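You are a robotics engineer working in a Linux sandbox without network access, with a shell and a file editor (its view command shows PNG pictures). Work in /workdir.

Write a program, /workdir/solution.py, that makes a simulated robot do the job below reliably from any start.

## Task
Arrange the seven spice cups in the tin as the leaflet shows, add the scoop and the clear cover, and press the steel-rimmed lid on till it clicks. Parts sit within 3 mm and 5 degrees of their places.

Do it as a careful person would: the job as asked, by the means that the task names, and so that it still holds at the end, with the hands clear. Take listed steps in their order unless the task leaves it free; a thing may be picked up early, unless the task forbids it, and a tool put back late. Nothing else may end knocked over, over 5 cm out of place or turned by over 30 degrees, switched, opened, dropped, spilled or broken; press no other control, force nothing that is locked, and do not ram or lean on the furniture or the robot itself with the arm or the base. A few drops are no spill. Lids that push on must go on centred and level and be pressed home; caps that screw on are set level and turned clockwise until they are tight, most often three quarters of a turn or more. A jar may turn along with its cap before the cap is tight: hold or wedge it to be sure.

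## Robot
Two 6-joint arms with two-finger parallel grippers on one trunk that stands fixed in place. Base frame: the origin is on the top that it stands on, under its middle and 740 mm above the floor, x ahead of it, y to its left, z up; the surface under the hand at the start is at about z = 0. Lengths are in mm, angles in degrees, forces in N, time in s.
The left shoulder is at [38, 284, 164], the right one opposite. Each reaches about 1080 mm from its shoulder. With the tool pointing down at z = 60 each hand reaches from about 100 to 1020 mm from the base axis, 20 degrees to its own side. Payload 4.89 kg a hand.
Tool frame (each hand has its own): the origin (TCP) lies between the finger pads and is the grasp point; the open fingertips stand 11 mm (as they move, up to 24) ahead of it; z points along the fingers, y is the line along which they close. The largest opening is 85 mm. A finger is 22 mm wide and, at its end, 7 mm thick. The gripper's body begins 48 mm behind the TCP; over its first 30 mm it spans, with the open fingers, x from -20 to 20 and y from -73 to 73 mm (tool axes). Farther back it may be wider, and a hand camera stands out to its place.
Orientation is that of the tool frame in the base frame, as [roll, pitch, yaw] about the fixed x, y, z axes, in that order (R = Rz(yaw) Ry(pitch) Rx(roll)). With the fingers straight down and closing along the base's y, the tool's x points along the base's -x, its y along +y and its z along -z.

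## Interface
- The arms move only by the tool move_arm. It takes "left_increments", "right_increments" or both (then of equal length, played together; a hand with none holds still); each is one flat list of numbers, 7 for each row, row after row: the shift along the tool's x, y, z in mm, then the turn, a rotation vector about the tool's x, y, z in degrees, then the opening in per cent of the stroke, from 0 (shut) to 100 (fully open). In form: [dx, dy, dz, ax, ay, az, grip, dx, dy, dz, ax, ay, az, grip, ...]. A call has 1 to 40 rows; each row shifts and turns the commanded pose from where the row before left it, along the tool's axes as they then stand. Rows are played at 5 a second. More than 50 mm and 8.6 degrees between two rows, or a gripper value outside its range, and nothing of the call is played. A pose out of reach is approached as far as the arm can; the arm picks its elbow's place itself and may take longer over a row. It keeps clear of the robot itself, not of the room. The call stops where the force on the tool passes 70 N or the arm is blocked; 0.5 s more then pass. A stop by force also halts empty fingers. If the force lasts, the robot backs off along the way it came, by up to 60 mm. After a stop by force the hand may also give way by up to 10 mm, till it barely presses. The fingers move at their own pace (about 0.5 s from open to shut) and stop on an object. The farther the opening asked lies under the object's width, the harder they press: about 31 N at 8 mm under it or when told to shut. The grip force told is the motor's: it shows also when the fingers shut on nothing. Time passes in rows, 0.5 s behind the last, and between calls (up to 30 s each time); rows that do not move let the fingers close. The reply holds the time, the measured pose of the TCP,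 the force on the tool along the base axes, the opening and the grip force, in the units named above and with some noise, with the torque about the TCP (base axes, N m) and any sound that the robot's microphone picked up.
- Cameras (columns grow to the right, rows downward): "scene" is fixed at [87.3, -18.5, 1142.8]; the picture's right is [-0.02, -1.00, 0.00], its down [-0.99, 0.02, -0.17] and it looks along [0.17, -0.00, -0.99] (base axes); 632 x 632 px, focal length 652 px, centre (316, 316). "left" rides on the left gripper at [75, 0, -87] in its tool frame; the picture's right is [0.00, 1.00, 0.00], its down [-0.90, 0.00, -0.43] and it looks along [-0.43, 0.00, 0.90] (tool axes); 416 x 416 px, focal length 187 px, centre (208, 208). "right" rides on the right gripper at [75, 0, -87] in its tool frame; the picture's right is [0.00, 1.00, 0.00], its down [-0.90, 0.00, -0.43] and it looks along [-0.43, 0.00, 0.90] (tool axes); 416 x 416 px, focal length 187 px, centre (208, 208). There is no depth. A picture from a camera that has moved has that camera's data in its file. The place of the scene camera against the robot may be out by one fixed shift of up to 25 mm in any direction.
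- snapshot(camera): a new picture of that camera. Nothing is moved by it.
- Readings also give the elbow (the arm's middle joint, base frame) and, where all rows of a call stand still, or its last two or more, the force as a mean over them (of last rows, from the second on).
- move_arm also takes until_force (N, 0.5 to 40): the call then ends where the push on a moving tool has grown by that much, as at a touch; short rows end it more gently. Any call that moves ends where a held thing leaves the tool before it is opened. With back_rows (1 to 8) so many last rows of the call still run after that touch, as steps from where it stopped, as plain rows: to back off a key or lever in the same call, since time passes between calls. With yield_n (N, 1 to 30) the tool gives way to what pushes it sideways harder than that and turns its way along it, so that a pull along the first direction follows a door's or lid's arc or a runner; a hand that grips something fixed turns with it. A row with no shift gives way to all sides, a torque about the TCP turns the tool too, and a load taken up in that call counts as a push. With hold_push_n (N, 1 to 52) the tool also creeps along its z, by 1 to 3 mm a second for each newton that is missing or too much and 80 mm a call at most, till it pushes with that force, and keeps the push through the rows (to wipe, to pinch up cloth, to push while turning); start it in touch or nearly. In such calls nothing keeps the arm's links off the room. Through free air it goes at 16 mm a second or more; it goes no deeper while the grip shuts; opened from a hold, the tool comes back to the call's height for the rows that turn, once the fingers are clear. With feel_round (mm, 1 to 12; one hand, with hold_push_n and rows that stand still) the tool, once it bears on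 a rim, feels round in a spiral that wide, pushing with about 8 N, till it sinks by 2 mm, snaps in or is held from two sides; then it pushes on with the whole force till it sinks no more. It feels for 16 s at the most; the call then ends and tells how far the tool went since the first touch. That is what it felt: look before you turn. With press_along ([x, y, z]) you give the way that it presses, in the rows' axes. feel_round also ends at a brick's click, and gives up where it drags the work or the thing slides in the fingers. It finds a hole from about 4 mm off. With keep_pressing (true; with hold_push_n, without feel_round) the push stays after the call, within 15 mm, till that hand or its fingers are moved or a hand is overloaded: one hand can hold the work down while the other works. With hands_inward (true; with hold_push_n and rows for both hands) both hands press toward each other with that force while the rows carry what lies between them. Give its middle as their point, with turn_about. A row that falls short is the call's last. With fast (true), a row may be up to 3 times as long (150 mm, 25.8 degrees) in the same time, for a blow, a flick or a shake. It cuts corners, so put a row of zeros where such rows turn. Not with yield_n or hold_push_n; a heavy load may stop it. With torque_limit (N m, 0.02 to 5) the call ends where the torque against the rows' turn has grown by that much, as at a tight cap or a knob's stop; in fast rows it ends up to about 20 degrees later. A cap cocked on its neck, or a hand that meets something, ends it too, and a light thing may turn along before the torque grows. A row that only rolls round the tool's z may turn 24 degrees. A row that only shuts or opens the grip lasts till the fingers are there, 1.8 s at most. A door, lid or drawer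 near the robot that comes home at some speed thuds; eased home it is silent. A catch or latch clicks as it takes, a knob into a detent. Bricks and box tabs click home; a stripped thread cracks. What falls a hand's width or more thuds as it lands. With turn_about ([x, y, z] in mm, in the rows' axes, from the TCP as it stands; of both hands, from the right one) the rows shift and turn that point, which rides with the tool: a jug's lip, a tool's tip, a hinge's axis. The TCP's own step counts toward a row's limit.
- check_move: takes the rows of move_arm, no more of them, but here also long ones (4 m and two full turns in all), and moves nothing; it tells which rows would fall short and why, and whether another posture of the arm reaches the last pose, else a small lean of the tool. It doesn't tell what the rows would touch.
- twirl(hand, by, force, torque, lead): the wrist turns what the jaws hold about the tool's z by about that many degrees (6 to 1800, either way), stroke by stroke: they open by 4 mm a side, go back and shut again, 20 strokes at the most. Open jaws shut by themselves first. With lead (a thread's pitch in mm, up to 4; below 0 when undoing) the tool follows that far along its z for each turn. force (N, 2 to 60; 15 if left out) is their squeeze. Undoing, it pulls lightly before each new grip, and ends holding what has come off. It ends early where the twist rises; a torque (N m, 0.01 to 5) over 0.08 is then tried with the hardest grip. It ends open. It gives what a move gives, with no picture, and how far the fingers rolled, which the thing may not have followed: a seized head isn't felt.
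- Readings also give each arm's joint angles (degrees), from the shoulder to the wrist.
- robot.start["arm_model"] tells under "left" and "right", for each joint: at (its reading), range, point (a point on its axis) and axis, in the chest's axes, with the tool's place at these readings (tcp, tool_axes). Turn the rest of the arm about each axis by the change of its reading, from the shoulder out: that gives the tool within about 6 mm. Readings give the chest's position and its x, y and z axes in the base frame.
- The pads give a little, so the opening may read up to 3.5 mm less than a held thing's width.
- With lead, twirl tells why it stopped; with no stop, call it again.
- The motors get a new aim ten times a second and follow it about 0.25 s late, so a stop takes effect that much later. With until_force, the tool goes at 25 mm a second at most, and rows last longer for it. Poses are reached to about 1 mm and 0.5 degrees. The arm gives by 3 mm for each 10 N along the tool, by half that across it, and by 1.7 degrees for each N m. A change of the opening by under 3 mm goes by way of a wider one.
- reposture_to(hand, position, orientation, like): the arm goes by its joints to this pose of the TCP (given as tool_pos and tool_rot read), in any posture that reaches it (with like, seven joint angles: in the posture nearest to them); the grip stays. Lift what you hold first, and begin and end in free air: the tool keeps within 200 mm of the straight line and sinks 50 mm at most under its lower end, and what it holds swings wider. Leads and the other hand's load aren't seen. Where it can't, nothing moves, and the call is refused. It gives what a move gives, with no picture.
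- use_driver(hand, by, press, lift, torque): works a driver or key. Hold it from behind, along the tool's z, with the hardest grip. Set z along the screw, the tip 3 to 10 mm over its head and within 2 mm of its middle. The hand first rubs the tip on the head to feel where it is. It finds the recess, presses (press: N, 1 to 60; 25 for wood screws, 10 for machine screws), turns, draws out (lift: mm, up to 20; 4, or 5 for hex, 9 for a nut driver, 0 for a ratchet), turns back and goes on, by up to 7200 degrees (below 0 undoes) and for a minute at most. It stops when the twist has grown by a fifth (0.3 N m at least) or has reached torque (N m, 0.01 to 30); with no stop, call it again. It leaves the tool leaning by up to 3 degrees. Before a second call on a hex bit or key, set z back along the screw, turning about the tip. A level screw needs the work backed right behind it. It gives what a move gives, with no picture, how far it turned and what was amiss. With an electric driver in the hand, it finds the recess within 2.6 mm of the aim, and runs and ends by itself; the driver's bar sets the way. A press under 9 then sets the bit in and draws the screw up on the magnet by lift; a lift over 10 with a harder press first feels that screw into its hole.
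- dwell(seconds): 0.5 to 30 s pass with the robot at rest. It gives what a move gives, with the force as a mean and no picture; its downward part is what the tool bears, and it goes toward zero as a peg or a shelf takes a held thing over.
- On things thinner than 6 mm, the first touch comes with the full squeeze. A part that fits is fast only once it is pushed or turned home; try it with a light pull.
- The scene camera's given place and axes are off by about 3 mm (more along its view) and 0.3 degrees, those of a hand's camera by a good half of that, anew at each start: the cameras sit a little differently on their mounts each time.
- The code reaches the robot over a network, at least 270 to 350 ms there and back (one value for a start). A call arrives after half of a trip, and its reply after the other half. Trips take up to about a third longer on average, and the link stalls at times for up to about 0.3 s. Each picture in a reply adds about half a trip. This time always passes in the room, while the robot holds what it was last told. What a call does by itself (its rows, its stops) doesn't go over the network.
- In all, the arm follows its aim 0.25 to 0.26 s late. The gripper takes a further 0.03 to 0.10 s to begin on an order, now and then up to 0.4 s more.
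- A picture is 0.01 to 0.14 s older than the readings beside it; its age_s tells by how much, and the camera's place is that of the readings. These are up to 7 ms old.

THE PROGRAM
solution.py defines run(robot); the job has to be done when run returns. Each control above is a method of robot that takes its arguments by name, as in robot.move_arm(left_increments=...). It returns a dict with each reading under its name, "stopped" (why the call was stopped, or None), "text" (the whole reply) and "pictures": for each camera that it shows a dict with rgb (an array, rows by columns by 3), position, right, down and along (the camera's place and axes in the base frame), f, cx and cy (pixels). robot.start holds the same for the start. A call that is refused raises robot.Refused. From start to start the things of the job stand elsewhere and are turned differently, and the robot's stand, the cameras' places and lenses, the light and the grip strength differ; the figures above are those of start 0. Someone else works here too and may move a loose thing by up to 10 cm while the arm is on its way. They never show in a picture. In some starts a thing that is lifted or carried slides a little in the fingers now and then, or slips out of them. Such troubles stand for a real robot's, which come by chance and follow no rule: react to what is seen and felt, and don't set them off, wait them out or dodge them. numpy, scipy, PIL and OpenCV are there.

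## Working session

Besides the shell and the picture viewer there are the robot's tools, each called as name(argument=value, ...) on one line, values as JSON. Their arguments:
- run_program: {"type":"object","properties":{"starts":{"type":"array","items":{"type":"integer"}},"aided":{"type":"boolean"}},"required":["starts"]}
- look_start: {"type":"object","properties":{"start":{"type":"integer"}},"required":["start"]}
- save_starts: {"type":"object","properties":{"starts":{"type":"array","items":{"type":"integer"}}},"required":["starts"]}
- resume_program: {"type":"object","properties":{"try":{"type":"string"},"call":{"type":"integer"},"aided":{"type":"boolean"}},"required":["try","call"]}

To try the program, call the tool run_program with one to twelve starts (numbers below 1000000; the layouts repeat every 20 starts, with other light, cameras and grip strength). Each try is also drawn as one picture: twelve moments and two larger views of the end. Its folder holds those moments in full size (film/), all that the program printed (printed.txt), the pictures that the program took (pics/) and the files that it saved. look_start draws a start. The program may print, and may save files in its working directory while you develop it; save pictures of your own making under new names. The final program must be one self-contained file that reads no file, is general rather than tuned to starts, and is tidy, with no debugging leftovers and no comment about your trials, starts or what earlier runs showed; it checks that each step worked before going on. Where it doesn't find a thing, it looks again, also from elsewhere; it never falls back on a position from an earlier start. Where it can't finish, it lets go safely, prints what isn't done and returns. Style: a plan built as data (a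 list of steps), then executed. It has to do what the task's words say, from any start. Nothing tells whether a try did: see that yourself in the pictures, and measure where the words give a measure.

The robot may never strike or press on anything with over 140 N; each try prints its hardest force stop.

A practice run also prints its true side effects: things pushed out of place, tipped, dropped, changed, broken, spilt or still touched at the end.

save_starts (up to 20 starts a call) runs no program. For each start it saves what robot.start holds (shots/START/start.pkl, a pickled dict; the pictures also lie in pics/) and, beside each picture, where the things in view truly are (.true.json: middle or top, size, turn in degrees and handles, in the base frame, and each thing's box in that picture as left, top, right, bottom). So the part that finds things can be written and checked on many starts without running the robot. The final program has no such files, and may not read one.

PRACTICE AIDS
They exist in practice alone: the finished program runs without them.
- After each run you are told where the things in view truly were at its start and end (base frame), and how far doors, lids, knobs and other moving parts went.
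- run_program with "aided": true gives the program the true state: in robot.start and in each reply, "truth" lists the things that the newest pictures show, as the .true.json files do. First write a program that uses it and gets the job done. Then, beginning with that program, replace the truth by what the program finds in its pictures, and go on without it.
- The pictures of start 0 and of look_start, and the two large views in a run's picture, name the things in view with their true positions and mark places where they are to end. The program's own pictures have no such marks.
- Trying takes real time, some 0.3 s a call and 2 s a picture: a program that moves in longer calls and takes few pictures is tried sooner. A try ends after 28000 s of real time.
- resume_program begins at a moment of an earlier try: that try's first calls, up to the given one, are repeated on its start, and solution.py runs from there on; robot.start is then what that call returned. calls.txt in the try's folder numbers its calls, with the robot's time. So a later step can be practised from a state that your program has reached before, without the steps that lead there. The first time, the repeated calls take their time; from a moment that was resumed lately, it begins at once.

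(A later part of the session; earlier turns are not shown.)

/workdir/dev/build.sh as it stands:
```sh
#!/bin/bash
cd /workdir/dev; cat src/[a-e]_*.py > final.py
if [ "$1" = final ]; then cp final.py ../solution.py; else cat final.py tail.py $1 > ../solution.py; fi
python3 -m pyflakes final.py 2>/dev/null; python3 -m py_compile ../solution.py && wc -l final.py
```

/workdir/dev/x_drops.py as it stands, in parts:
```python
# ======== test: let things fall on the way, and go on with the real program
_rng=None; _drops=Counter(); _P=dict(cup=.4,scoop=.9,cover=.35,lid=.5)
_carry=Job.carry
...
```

run_program(starts=[110,111,112,113,114,115,116,117,118,119], aided=true)

```text
start 110: the program ran to its end; ended at 1059 s after 588 calls; force stops 0; side effects: none; picture: runs/036_start110/film.png
truly, at the start (base frame, mm): round spice tin middle [369.0, -38.0, 36.0], turned -87.0 degrees; salt cup middle [307.0, 171.0, 25.0], turned 7.0 degrees; turmeric cup middle [192.0, -2.0, 21.0], turned 145.0 degrees; mustard seed cup middle [454.0, 331.0, 25.0], turned 95.0 degrees; chilli cup middle [129.0, 106.0, 21.0], turned -146.0 degrees; fennel cup middle [277.0, 316.0, 25.0], turned 95.0 degrees; cumin cup middle [401.0, 241.0, 25.0], turned 32.0 degrees; sesame cup middle [109.0, 245.0, 21.0], turned 103.0 degrees; spice scoop middle [518.0, 2.0, 8.0], turned -89.0 degrees; clear inner cover middle [282.0, -303.0, 15.0], turned 77.0 degrees; steel-rimmed lid middle [485.0, -350.0, 23.0], turned 77.0 degrees; stone mortar middle [700.0, -490.0, 45.0], turned -90.0 degrees; spice tin leaflet middle [660.0, 59.0, 133.0], turned -89.0 degrees; square blue tray middle [373.0, 235.0, 7.0], turned -85.0 degrees; lid middle [690.0, -640.0, 126.0], turned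 -90.0 degrees; long maroon tray middle [388.0, -327.0, 7.0], turned -103.0 degrees
truly, at the end (base frame, mm): round spice tin middle [366.0, -41.0, 36.0], turned -89.0 degrees; salt cup middle [366.0, -41.0, 25.0], turned -5.0 degrees; turmeric cup middle [367.0, -100.0, 25.0], turned 130.0 degrees; mustard seed cup middle [418.0, -72.0, 25.0], turned 52.0 degrees; chilli cup middle [418.0, -13.0, 25.0], turned 166.0 degrees; fennel cup middle [367.0, 19.0, 25.0], turned 115.0 degrees; cumin cup middle [314.0, -10.0, 25.0], turned -61.0 degrees; sesame cup middle [314.0, -69.0, 25.0], turned 37.0 degrees; spice scoop middle [365.0, -42.0, 36.0], turned -90.0 degrees; clear inner cover middle [365.0, -40.0, 57.0], turned 47.0 degrees; steel-rimmed lid middle [366.0, -41.0, 79.0], turned 117.0 degrees; spice tin leaflet middle [660.0, 59.0, 133.0], turned -89.0 degrees; square blue tray middle [373.0, 235.0, 7.0], turned -85.0 degrees; long maroon tray middle [388.0, -327.0, 7.0], turned -103.0 degrees
nudge salt 1.8
nudge fennel 2.7
nudge sesame 2.1
nudge cumin 2.1
The tin is filled and its lid has clicked home.

start 111: the program ran to its end; ended at 1223 s after 637 calls; force stops 0; side effects: none; picture: runs/036_start111/film.png
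truly, at the start (base frame, mm): round spice tin middle [355.0, -35.0, 36.0], turned -92.0 degrees; salt cup middle [449.0, 126.0, 25.0], turned 90.0 degrees; turmeric cup middle [118.0, 176.0, 21.0], turned -87.0 degrees; mustard seed cup middle [449.0, 304.0, 25.0], turned 90.0 degrees; chilli cup middle [158.0, -46.0, 21.0], turned 7.0 degrees; fennel cup middle [271.0, 304.0, 25.0], turned 90.0 degrees; cumin cup middle [346.0, 197.0, 25.0], turned 149.0 degrees; sesame cup middle [360.0, 304.0, 25.0], turned 90.0 degrees; spice scoop middle [518.0, 7.0, 8.0], turned 119.0 degrees; clear inner cover middle [292.0, -310.0, 15.0], turned 90.0 degrees; steel-rimmed lid middle [500.0, -310.0, 23.0], turned 90.0 degrees; spice tin leaflet middle [655.0, 112.0, 133.0], turned -89.0 degrees; square blue tray middle [360.0, 215.0, 7.0], turned -90.0 degrees; stone mortar middle [700.0, -490.0, 45.0], turned -90.0 degrees; yellow dishcloth middle [490.0, 506.0, 18.0]; lid middle [690.0, -640.0, 126.0], turned -90.0 degrees
truly, at the end (base frame, mm): round spice tin middle [356.0, -36.0, 36.0], turned -91.0 degrees; salt cup middle [355.0, -37.0, 25.0], turned 86.0 degrees; turmeric cup middle [356.0, -97.0, 25.0], turned -79.0 degrees; mustard seed cup middle [409.0, -66.0, 25.0], turned 52.0 degrees; chilli cup middle [408.0, -6.0, 25.0], turned 26.0 degrees; fennel cup middle [355.0, 24.0, 25.0], turned 113.0 degrees; cumin cup middle [303.0, -7.0, 25.0], turned 50.0 degrees; sesame cup middle [304.0, -67.0, 25.0], turned 80.0 degrees; spice scoop middle [356.0, -37.0, 36.0], turned -90.0 degrees; clear inner cover middle [357.0, -37.0, 57.0], turned 60.0 degrees; steel-rimmed lid middle [356.0, -36.0, 79.0], turned 120.0 degrees; square blue tray middle [360.0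, 215.0, 7.0], turned -90.0 degrees; spice tin leaflet middle [655.0, 112.0, 133.0], turned -89.0 degrees; long maroon tray middle [400.0, -310.0, 7.0], turned -90.0 degrees
chilli: it is not where it was
nudge mustard seed 2.9
nudge turmeric 2.5
aside scoop
The tin is filled and its lid has clicked home.

start 112: the program ran to its end; ended at 1380 s after 758 calls; force stops 0; side effects: none; picture: runs/036_start112/film.png
truly, at the start (base frame, mm): round spice tin middle [276.0, 12.0, 36.0], turned 79.0 degrees; salt cup middle [417.0, 272.0, 25.0], turned 73.0 degrees; turmeric cup middle [289.0, 293.0, 25.0], turned 91.0 degrees; mustard seed cup middle [124.0, 241.0, 21.0], turned 168.0 degrees; chilli cup middle [459.0, -74.0, 21.0], turned 63.0 degrees; fennel cup middle [287.0, 382.0, 25.0], turned 91.0 degrees; cumin cup middle [469.0, 50.0, 21.0], turned -138.0 degrees; sesame cup middle [416.0, 367.0, 25.0], turned -159.0 degrees; spice scoop middle [353.0, 245.0, 12.0], turned 81.0 degrees; clear inner cover middle [269.0, -267.0, 15.0], turned 79.0 degrees; steel-rimmed lid middle [473.0, -307.0, 23.0], turned 79.0 degrees; spice tin leaflet middle [643.0, 88.0, 133.0], turned -93.0 degrees; square blue tray middle [378.0, 295.0, 7.0], turned -89.0 degrees; long maroon tray middle [375.0, -288.0, 7.0], turned -101.0 degrees; stone mortar middle [700.0, -440.0, 45.0], turned -90.0 degrees; yellow dishcloth middle [490.0, 556.0, 18.0]
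truly, at the end (base frame, mm): round spice tin middle [274.0, 9.0, 36.0], turned 77.0 degrees; salt cup middle [274.0, 9.0, 25.0], turned 55.0 degrees; turmeric cup middle [271.0, -51.0, 25.0], turned 134.0 degrees; mustard seed cup middle [326.0, -23.0, 25.0], turned 62.0 degrees; chilli cup middle [327.0, 38.0, 25.0], turned 122.0 degrees; fennel cup middle [276.0, 69.0, 25.0], turned 87.0 degrees; cumin cup middle [223.0, 42.0, 25.0], turned -147.0 degrees; sesame cup middle [221.0, -18.0, 25.0], turned -140.0 degrees; spice scoop middle [274.0, 9.0, 36.0], turned -92.0 degrees; clear inner cover middle [274.0, 10.0, 57.0], turned 47.0 degrees; steel-rimmed lid middle [274.0, 9.0, 79.0], turned 108.0 degrees; square blue tray middle [378.0, 295.0, 7.0], turned -89.0 degrees; long maroon tray middle [375.0, -288.0, 7.0], turned -101.0 degrees; spice tin leaflet middle [643.0, 88.0, 133.0], turned -93.0 degrees
nudge salt 1.7
sesame: stopped in row 6 (left hand): the held thing left the tool
sesame: stopped in row 11 (left hand): the held thing left the tool
nudge cumin 2.2
nudge mustard seed 1.7
nudge turmeric 1.7
The tin is filled and its lid has clicked home.

start 113: the program ran to its end; ended at 1061 s after 611 calls; force stops 0; side effects: none; picture: runs/036_start113/film.png
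truly, at the start (base frame, mm): round spice tin middle [309.0, -49.0, 36.0], turned -95.0 degrees; salt cup middle [399.0, 126.0, 25.0], turned 90.0 degrees; turmeric cup middle [221.0, 215.0, 25.0], turned 90.0 degrees; mustard seed cup middle [399.0, 304.0, 25.0], turned 90.0 degrees; fennel cup middle [221.0, 304.0, 25.0], turned 90.0 degrees; cumin cup middle [399.0, 215.0, 25.0], turned 90.0 degrees; sesame cup middle [310.0, 304.0, 25.0], turned 90.0 degrees; clear inner cover middle [241.0, -279.0, 15.0], turned 89.0 degrees; steel-rimmed lid middle [449.0, -284.0, 23.0], turned 89.0 degrees; spice tin leaflet middle [593.0, 82.0, 133.0], turned -87.0 degrees; yellow dishcloth middle [440.0, 506.0, 18.0]; long maroon tray middle [349.0, -281.0, 7.0], turned -91.0 degrees
truly, at the end (base frame, mm): round spice tin middle [308.0, -49.0, 36.0], turned -95.0 degrees; salt cup middle [309.0, -49.0, 25.0], turned 82.0 degrees; turmeric cup middle [308.0, -109.0, 25.0], turned 123.0 degrees; mustard seed cup middle [359.0, -80.0, 25.0], turned -5.0 degrees; chilli cup middle [359.0, -19.0, 25.0], turned -7.0 degrees; fennel cup middle [309.0, 11.0, 25.0], turned 109.0 degrees; cumin cup middle [256.0, -19.0, 25.0], turned 176.0 degrees; sesame cup middle [257.0, -78.0, 25.0], turned 102.0 degrees; spice scoop middle [309.0, -49.0, 36.0], turned -90.0 degrees; clear inner cover middle [309.0, -50.0, 57.0], turned 69.0 degrees; steel-rimmed lid middle [308.0, -49.0, 79.0], turned 108.0 degrees; long maroon tray middle [349.0, -281.0, 7.0], turned -91.0 degrees; spice tin leaflet middle [593.0, 82.0, 133.0], turned -87.0 degrees; square blue tray middle [310.0, 215.0, 7.0], turned -90.0 degrees
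nudge salt 1.7
nudge cumin 1.8
nudge fennel 1.7
aside scoop
The tin is filled and its lid has clicked home.

start 114: the program ran to its end; ended at 1019 s after 561 calls; force stops 0; side effects: none; picture: runs/036_start114/film.png
truly, at the start (base frame, mm): round spice tin middle [401.0, -2.0, 36.0], turned 167.0 degrees; salt cup middle [449.0, 176.0, 25.0], turned 90.0 degrees; turmeric cup middle [243.0, 42.0, 21.0], turned 82.0 degrees; mustard seed cup middle [449.0, 354.0, 25.0], turned 90.0 degrees; chilli cup middle [271.0, 176.0, 25.0], turned 90.0 degrees; fennel cup middle [271.0, 354.0, 25.0], turned 90.0 degrees; cumin cup middle [449.0, 265.0, 25.0], turned 90.0 degrees; sesame cup middle [132.0, 212.0, 21.0], turned 90.0 degrees; spice scoop middle [174.0, 66.0, 8.0], turned -90.0 degrees; clear inner cover middle [303.0, -247.0, 15.0], turned 92.0 degrees; steel-rimmed lid middle [511.0, -241.0, 23.0], turned 92.0 degrees; long maroon tray middle [411.0, -244.0, 7.0], turned -88.0 degrees; yellow dishcloth middle [490.0, 556.0, 18.0]; spice tin leaflet middle [655.0, 106.0, 133.0], turned -91.0 degrees; square blue tray middle [360.0, 265.0, 7.0], turned -90.0 degrees; stone mortar middle [700.0, -440.0, 45.0], turned -90.0 degrees
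truly, at the end (base frame, mm): round spice tin middle [400.0, -1.0, 36.0], turned 167.0 degrees; salt cup middle [400.0, 0.0, 25.0], turned 81.0 degrees; turmeric cup middle [401.0, -61.0, 25.0], turned 15.0 degrees; mustard seed cup middle [453.0, -31.0, 25.0], turned 41.0 degrees; chilli cup middle [452.0, 29.0, 25.0], turned 50.0 degrees; fennel cup middle [401.0, 59.0, 25.0], turned 110.0 degrees; cumin cup middle [348.0, 30.0, 25.0], turned 175.0 degrees; sesame cup middle [349.0, -30.0, 25.0], turned 39.0 degrees; spice scoop middle [400.0, 0.0, 36.0], turned -90.0 degrees; clear inner cover middle [399.0, 0.0, 57.0], turned 171.0 degrees; steel-rimmed lid middle [400.0, -1.0, 79.0], turned 171.0 degrees; spice tin leaflet middle [655.0, 106.0, 133.0], turned -91.0 degrees; long maroon tray middle [411.0, -244.0, 7.0], turned -88.0 degrees; square blue tray middle [360.0, 265.0, 7.0], turned -90.0 degrees
cumin: it is not where it was
nudge turmeric 3.4
nudge turmeric 1.6
The tin is filled and its lid has clicked home.

start 115: the program ran to its end; ended at 989 s after 535 calls; force stops 0; side effects: none; picture: runs/036_start115/film.png
truly, at the start (base frame, mm): round spice tin middle [423.0, 12.0, 36.0], turned 82.0 degrees; salt cup middle [456.0, 196.0, 25.0], turned 89.0 degrees; turmeric cup middle [170.0, 238.0, 21.0], turned -56.0 degrees; mustard seed cup middle [458.0, 374.0, 25.0], turned 89.0 degrees; chilli cup middle [287.0, 223.0, 25.0], turned -176.0 degrees; fennel cup middle [280.0, 376.0, 25.0], turned 89.0 degrees; cumin cup middle [259.0, 60.0, 21.0], turned 60.0 degrees; sesame cup middle [369.0, 375.0, 25.0], turned 89.0 degrees; spice scoop middle [286.0, 293.0, 12.0], turned -22.0 degrees; clear inner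 cover middle [297.0, -240.0, 15.0], turned 90.0 degrees; steel-rimmed lid middle [505.0, -240.0, 23.0], turned 90.0 degrees; spice tin leaflet middle [653.0, 117.0, 133.0], turned -87.0 degrees; yellow dishcloth middle [490.0, 556.0, 18.0]; square blue tray middle [368.0, 286.0, 7.0], turned -91.0 degrees; red checked cloth middle [302.0, 570.0, 24.0]; long maroon tray middle [405.0, -240.0, 7.0], turned -90.0 degrees
truly, at the end (base frame, mm): round spice tin middle [423.0, 13.0, 36.0], turned 82.0 degrees; salt cup middle [424.0, 13.0, 25.0], turned 73.0 degrees; turmeric cup middle [423.0, -47.0, 25.0], turned -49.0 degrees; mustard seed cup middle [476.0, -16.0, 25.0], turned 40.0 degrees; chilli cup middle [476.0, 43.0, 25.0], turned -136.0 degrees; fennel cup middle [423.0, 73.0, 25.0], turned 80.0 degrees; cumin cup middle [373.0, 44.0, 25.0], turned 62.0 degrees; sesame cup middle [372.0, -17.0, 25.0], turned 102.0 degrees; spice scoop middle [423.0, 11.0, 36.0], turned -90.0 degrees; clear inner cover middle [423.0, 13.0, 57.0], turned 170.0 degrees; steel-rimmed lid middle [423.0, 13.0, 79.0], turned 110.0 degrees; spice tin leaflet middle [653.0, 117.0, 133.0], turned -87.0 degrees; long maroon tray middle [405.0, -240.0, 7.0], turned -90.0 degrees; square blue tray middle [368.0, 286.0, 7.0], turned -91.0 degrees
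nudge sesame 2.0
nudge fennel 1.7
The tin is filled and its lid has clicked home.

start 116: the program ran to its end; ended at 970 s after 543 calls; force stops 0; side effects: none; picture: runs/036_start116/film.png
truly, at the start (base frame, mm): round spice tin middle [324.0, 58.0, 36.0], turned -95.0 degrees; salt cup middle [399.0, 226.0, 25.0], turned 90.0 degrees; turmeric cup middle [221.0, 315.0, 25.0], turned 90.0 degrees; mustard seed cup middle [399.0, 404.0, 25.0], turned 90.0 degrees; chilli cup middle [221.0, 226.0, 25.0], turned 90.0 degrees; fennel cup middle [163.0, 116.0, 21.0], turned 95.0 degrees; cumin cup middle [399.0, 315.0, 25.0], turned 90.0 degrees; sesame cup middle [310.0, 404.0, 25.0], turned 90.0 degrees; spice scoop middle [62.0, 273.0, 8.0], turned 105.0 degrees; clear inner cover middle [237.0, -177.0, 15.0], turned 90.0 degrees; steel-rimmed lid middle [445.0, -178.0, 23.0], turned 90.0 degrees; yellow dishcloth middle [440.0, 606.0, 18.0]; spice tin leaflet middle [579.0, 216.0, 133.0], turned -88.0 degrees; red checked cloth middle [252.0, 620.0, 24.0]; square blue tray middle [310.0, 315.0, 7.0], turned -90.0 degrees; long maroon tray middle [345.0, -177.0, 7.0], turned -90.0 degrees
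truly, at the end (base frame, mm): round spice tin middle [325.0, 58.0, 36.0], turned -94.0 degrees; salt cup middle [326.0, 59.0, 25.0], turned 68.0 degrees; turmeric cup middle [325.0, -1.0, 25.0], turned 125.0 degrees; mustard seed cup middle [377.0, 27.0, 25.0], turned 42.0 degrees; chilli cup middle [377.0, 89.0, 25.0], turned 50.0 degrees; fennel cup middle [325.0, 118.0, 25.0], turned 114.0 degrees; cumin cup middle [274.0, 88.0, 25.0], turned -171.0 degrees; sesame cup middle [273.0, 28.0, 25.0], turned -51.0 degrees; spice scoop middle [325.0, 59.0, 36.0], turned -90.0 degrees; clear inner cover middle [324.0, 59.0, 57.0], turned 150.0 degrees; steel-rimmed lid middle [325.0, 58.0, 79.0], turned 99.0 degrees; spice tin leaflet middle [579.0, 216.0, 133.0], turned -88.0 degrees; long maroon tray middle [345.0, -177.0, 7.0], turned -90.0 degrees; square blue tray middle [310.0, 315.0, 7.0], turned -90.0 degrees
The tin is filled and its lid has clicked home.

start 117: the program ran to its end; ended at 1112 s after 633 calls; force stops 0; side effects: none; picture: runs/036_start117/film.png
truly, at the start (base frame, mm): round spice tin middle [159.0, -205.0, 36.0], turned 102.0 degrees; salt cup middle [400.0, -120.0, 21.0], turned 72.0 degrees; turmeric cup middle [327.0, 67.0, 25.0], turned 46.0 degrees; mustard seed cup middle [451.0, 168.0, 25.0], turned 91.0 degrees; chilli cup middle [462.0, -247.0, 21.0], turned 36.0 degrees; fennel cup middle [273.0, 166.0, 25.0], turned 91.0 degrees; cumin cup middle [440.0, 5.0, 25.0], turned -124.0 degrees; sesame cup middle [362.0, 167.0, 25.0], turned 91.0 degrees; spice scoop middle [153.0, 74.0, 8.0], turned -53.0 degrees; clear inner cover middle [296.0, -451.0, 15.0], turned 91.0 degrees; steel-rimmed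 lid middle [504.0, -449.0, 23.0], turned 91.0 degrees; spice tin leaflet middle [650.0, -26.0, 133.0], turned -89.0 degrees; long maroon tray middle [404.0, -450.0, 7.0], turned -89.0 degrees; square blue tray middle [363.0, 78.0, 7.0], turned -89.0 degrees; yellow dishcloth middle [490.0, 356.0, 18.0]
truly, at the end (base frame, mm): round spice tin middle [217.0, -218.0, 36.0], turned 99.0 degrees; salt cup middle [217.0, -217.0, 25.0], turned 8.0 degrees; turmeric cup middle [215.0, -278.0, 25.0], turned 9.0 degrees; mustard seed cup middle [269.0, -250.0, 25.0], turned 73.0 degrees; chilli cup middle [270.0, -191.0, 25.0], turned 105.0 degrees; fennel cup middle [219.0, -159.0, 25.0], turned 6.0 degrees; cumin cup middle [166.0, -188.0, 25.0], turned -135.0 degrees; sesame cup middle [164.0, -247.0, 25.0], turned 127.0 degrees; spice scoop middle [218.0, -218.0, 36.0], turned -91.0 degrees; clear inner cover middle [218.0, -219.0, 57.0], turned -171.0 degrees; steel-rimmed lid middle [217.0, -218.0, 79.0], turned 141.0 degrees; long maroon tray middle [404.0, -450.0, 7.0], turned -89.0 degrees; square blue tray middle [363.0, 78.0, 7.0], turned -89.0 degrees
nudge cumin 2.0
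nudge fennel 1.9
nudge fennel 1.8
nudge turmeric 2.6
The tin is filled and its lid has clicked home.

start 118: the program ran to its end; ended at 1076 s after 591 calls; force stops 0; side effects: none; picture: runs/036_start118/film.png
truly, at the start (base frame, mm): round spice tin middle [283.0, -95.0, 36.0], turned -6.0 degrees; salt cup middle [471.0, -76.0, 21.0], turned -59.0 degrees; turmeric cup middle [83.0, 91.0, 21.0], turned 134.0 degrees; mustard seed cup middle [449.0, 254.0, 25.0], turned 90.0 degrees; chilli cup middle [347.0, 122.0, 25.0], turned 129.0 degrees; fennel cup middle [271.0, 254.0, 25.0], turned 90.0 degrees; cumin cup middle [168.0, 199.0, 21.0], turned -46.0 degrees; sesame cup middle [360.0, 254.0, 25.0], turned 90.0 degrees; spice scoop middle [412.0, 338.0, 8.0], turned -143.0 degrees; clear inner cover middle [298.0, -331.0, 15.0], turned 91.0 degrees; steel-rimmed lid middle [506.0, -329.0, 23.0], turned 91.0 degrees; spice tin leaflet middle [664.0, 30.0, 133.0], turned -91.0 degrees; yellow dishcloth middle [490.0, 456.0, 18.0]; long maroon tray middle [406.0, -330.0, 7.0], turned -89.0 degrees; red checked cloth middle [302.0, 470.0, 24.0]; square blue tray middle [360.0, 165.0, 7.0], turned -90.0 degrees
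truly, at the end (base frame, mm): round spice tin middle [284.0, -95.0, 36.0], turned -5.0 degrees; salt cup middle [283.0, -94.0, 25.0], turned -42.0 degrees; turmeric cup middle [284.0, -154.0, 25.0], turned 139.0 degrees; mustard seed cup middle [337.0, -125.0, 25.0], turned -4.0 degrees; chilli cup middle [335.0, -64.0, 25.0], turned 137.0 degrees; fennel cup middle [282.0, -36.0, 25.0], turned 112.0 degrees; cumin cup middle [231.0, -66.0, 25.0], turned -154.0 degrees; sesame cup middle [232.0, -125.0, 25.0], turned 80.0 degrees; spice scoop middle [283.0, -94.0, 36.0], turned -89.0 degrees; clear inner cover middle [284.0, -95.0, 57.0], turned 62.0 degrees; steel-rimmed lid middle [284.0, -95.0, 79.0], turned 121.0 degrees; long maroon tray middle [406.0, -330.0, 7.0], turned -89.0 degrees; square blue tray middle [360.0, 165.0, 7.0], turned -90.0 degrees; spice tin leaflet middle [664.0, 30.0, 133.0], turned -91.0 degrees
nudge cumin 1.9
nudge fennel 2.1
chilli: it is not where it was
nudge chilli 1.9
The tin is filled and its lid has clicked home.

start 119: the program ran to its end; ended at 1008 s after 535 calls; force stops 0; side effects: none; picture: runs/036_start119/film.png
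truly, at the start (base frame, mm): round spice tin middle [391.0, -53.0, 36.0], turned -93.0 degrees; salt cup middle [449.0, 126.0, 25.0], turned 90.0 degrees; turmeric cup middle [159.0, -81.0, 21.0], turned 124.0 degrees; mustard seed cup middle [449.0, 304.0, 25.0], turned 90.0 degrees; chilli cup middle [271.0, 126.0, 25.0], turned 90.0 degrees; fennel cup middle [217.0, 24.0, 21.0], turned -112.0 degrees; sesame cup middle [360.0, 304.0, 25.0], turned 90.0 degrees; spice scoop middle [450.0, 396.0, 8.0], turned 81.0 degrees; clear inner cover middle [298.0, -289.0, 15.0], turned 91.0 degrees; steel-rimmed lid middle [505.0, -286.0, 23.0], turned 91.0 degrees; spice tin leaflet middle [625.0, 72.0, 133.0], turned -94.0 degrees; yellow dishcloth middle [490.0, 506.0, 18.0]; square blue tray middle [360.0, 215.0, 7.0], turned -90.0 degrees; long maroon tray middle [406.0, -287.0, 7.0], turned -89.0 degrees
truly, at the end (base frame, mm): round spice tin middle [388.0, -56.0, 36.0], turned -94.0 degrees; salt cup middle [387.0, -56.0, 25.0], turned 77.0 degrees; turmeric cup middle [386.0, -115.0, 25.0], turned 165.0 degrees; mustard seed cup middle [439.0, -87.0, 25.0], turned 50.0 degrees; chilli cup middle [440.0, -27.0, 25.0], turned 60.0 degrees; fennel cup middle [389.0, 3.0, 25.0], turned -79.0 degrees; cumin cup middle [337.0, -25.0, 25.0], turned 130.0 degrees; sesame cup middle [335.0, -85.0, 25.0], turned 47.0 degrees; spice scoop middle [387.0, -56.0, 36.0], turned -91.0 degrees; clear inner cover middle [388.0, -56.0, 57.0], turned 59.0 degrees; steel-rimmed lid middle [388.0, -56.0, 79.0], turned 119.0 degrees; spice tin leaflet middle [625.0, 72.0, 133.0], turned -94.0 degrees; long maroon tray middle [406.0, -287.0, 7.0], turned -89.0 degrees; square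 blue tray middle [360.0, 215.0, 7.0], turned -90.0 degrees
nudge salt 1.7
nudge turmeric 1.7
The tin is filled and its lid has clicked home.
```

View /workdir/runs/036_start114/film.png

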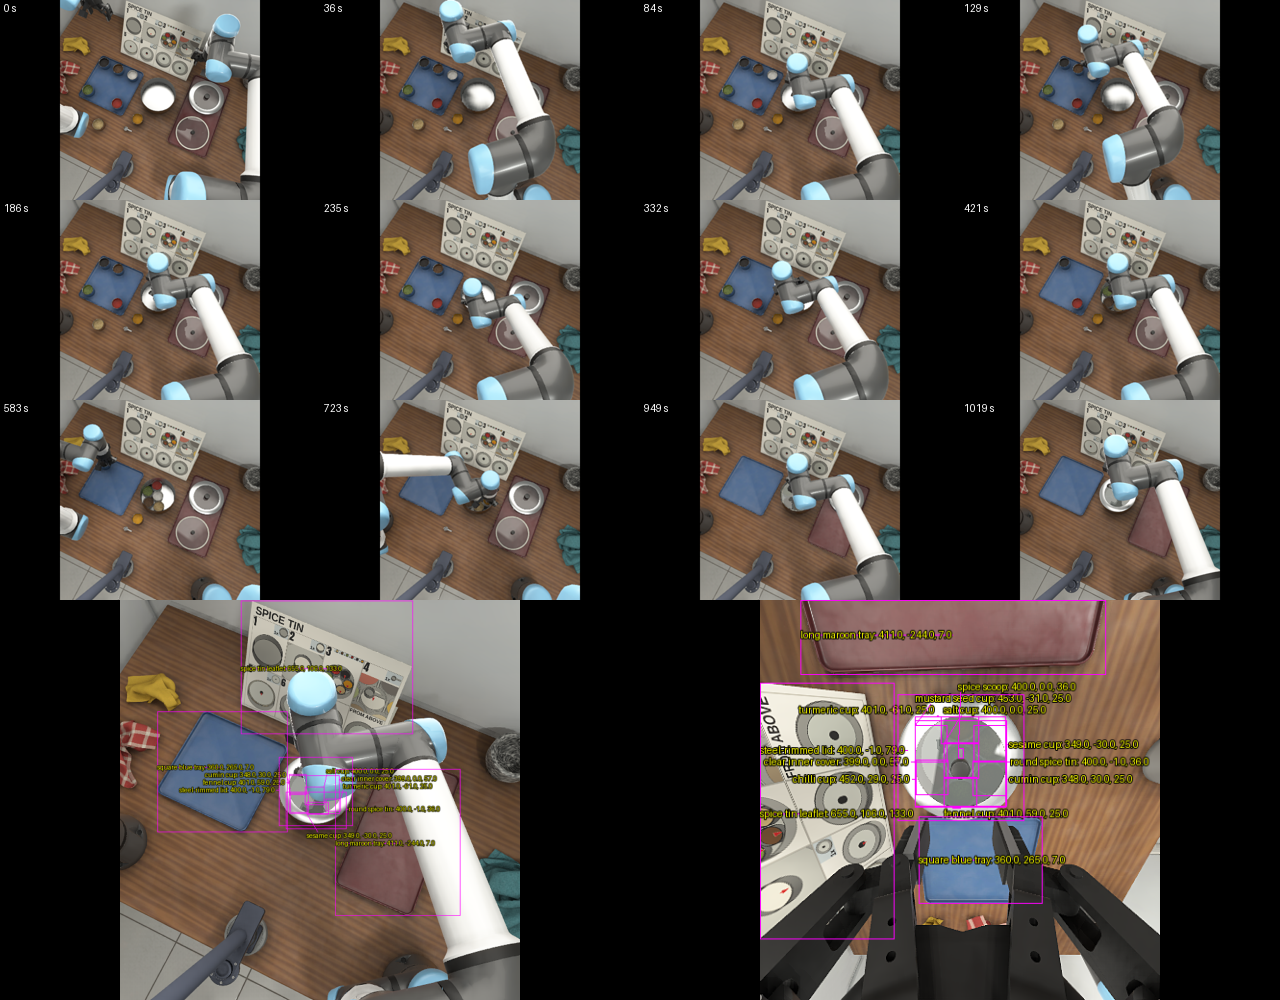

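```bash
cd /workdir/dev; for s in 110 112 119; do echo == $s; grep -E "T round|STEP|NUDGE|seated (lid|cover)|hold_push" ../runs/036_start$s/log.txt | cut -c1-150 | tail -32; done
```

```text
== 110
STEP salt 1
STEP salt 2
STEP salt 3
NUDGE salt
STEP sesame 1
STEP cumin 1
STEP fennel 1
STEP fennel 2
NUDGE fennel
STEP chilli 1
STEP mustard seed 1
STEP turmeric 1
    T round spice tin [367.0, -39.0, 36.0] -89.0 0
STEP sesame 2
NUDGE sesame
STEP cumin 2
NUDGE cumin
STEP scoop 1
STEP cover 1
  seated cover [-0.9  0.7  0.3]
STEP lid 1
STEP lid 2
  seated lid [-1.1 -2.   4. ]
  m 1041.9 r 6 {'hold_push_n': 12.0} [364.9 -41.7 119.2] 30.2 w 27.0 F [1.8, 1.1, 9.7] 
  m 1043.9 r 6 {'hold_push_n': 17.0} [365.1 -41.7 119.1] 30.2 w 27.0 F [-0.4, 0.5, 16.7] 
  m 1046.0 r 6 {'hold_push_n': 22.0} [365.1 -41.5 118.1] 30.2 w 27.0 F [-1.6, -1.3, 17.8]  heard=snap
== 112
STEP salt 1
STEP salt 2
STEP salt 3
NUDGE salt
STEP sesame 1
STEP sesame 2
STEP sesame 3
STEP sesame 4
STEP sesame 5
STEP cumin 1
STEP cumin 2
NUDGE cumin
STEP fennel 1
STEP chilli 1
STEP mustard seed 1
STEP mustard seed 2
NUDGE mustard seed
STEP turmeric 1
    T round spice tin [274.0, 9.0, 36.0] 77.0 0
STEP turmeric 2
NUDGE turmeric
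STEP scoop 1
STEP scoop 2
STEP cover 1
  seated cover [0.4 1.  0.7]
STEP lid 1
STEP lid 2
  seated lid [0.6 0.6 0.1]
  m 1362.3 r 6 {'hold_push_n': 12.0} [274.5   9.4 116.5] 27.8 w 27.3 F [0.3, 1.0, 9.8] 
  m 1364.3 r 6 {'hold_push_n': 17.0} [274.6   9.6 116.4] 27.8 w 27.3 F [-1.1, -2.3, 15.6] 
  m 1366.4 r 6 {'hold_push_n': 22.0} [274.    9.2 115.4] 27.8 w 27.3 F [-3.4, -5.2, 20.2]  heard=snap
== 119
STEP salt 1
STEP salt 2
STEP salt 3
NUDGE salt
STEP sesame 1
STEP cumin 1
STEP fennel 1
STEP chilli 1
STEP mustard seed 1
STEP turmeric 1
    T round spice tin [388.0, -56.0, 36.0] -94.0 0
STEP turmeric 2
NUDGE turmeric
STEP scoop 1
STEP cover 1
  seated cover [-0.2 -0.5  0.2]
STEP lid 1
STEP lid 2
  seated lid [ 0.4 -0.3  0.1]
  m 990.7 r 6 {'hold_push_n': 12.0} [388.1 -56.1 109.1] 28.6 w 27.7 F [-2.2, -2.2, 9.1] 
  m 992.7 r 6 {'hold_push_n': 17.0} [388.2 -55.9 108.9] 28.6 w 27.7 F [-3.7, -3.3, 17.1] 
  m 994.8 r 6 {'hold_push_n': 22.0} [387.8 -56.2 107.4] 28.6 w 27.7 F [-4.7, -3.3, 20.6]  heard=snap
```

```bash
cd /workdir/dev; sed -i 's/_P=dict(cup=.4,scoop=.9,cover=.35,lid=.5)/_P=dict(cup=.25,scoop=1.,cover=.25,lid=.25)/' x_drops.py; ./build.sh x_drops.py; cat ev.sh
```

```text
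1210 final.py
#!/bin/bash
# events after drops
grep -E "^(DROP|ASIDE|SETBACK|    askew|  choice|    T |  cannot)" /workdir/runs/$1/log.txt | awk '/^DROP/{p=1} p' | sed 's/Place(foot=array(//; s/, heading=np.float64//; s/up=array//' | cut -c1-${2:-150}
```

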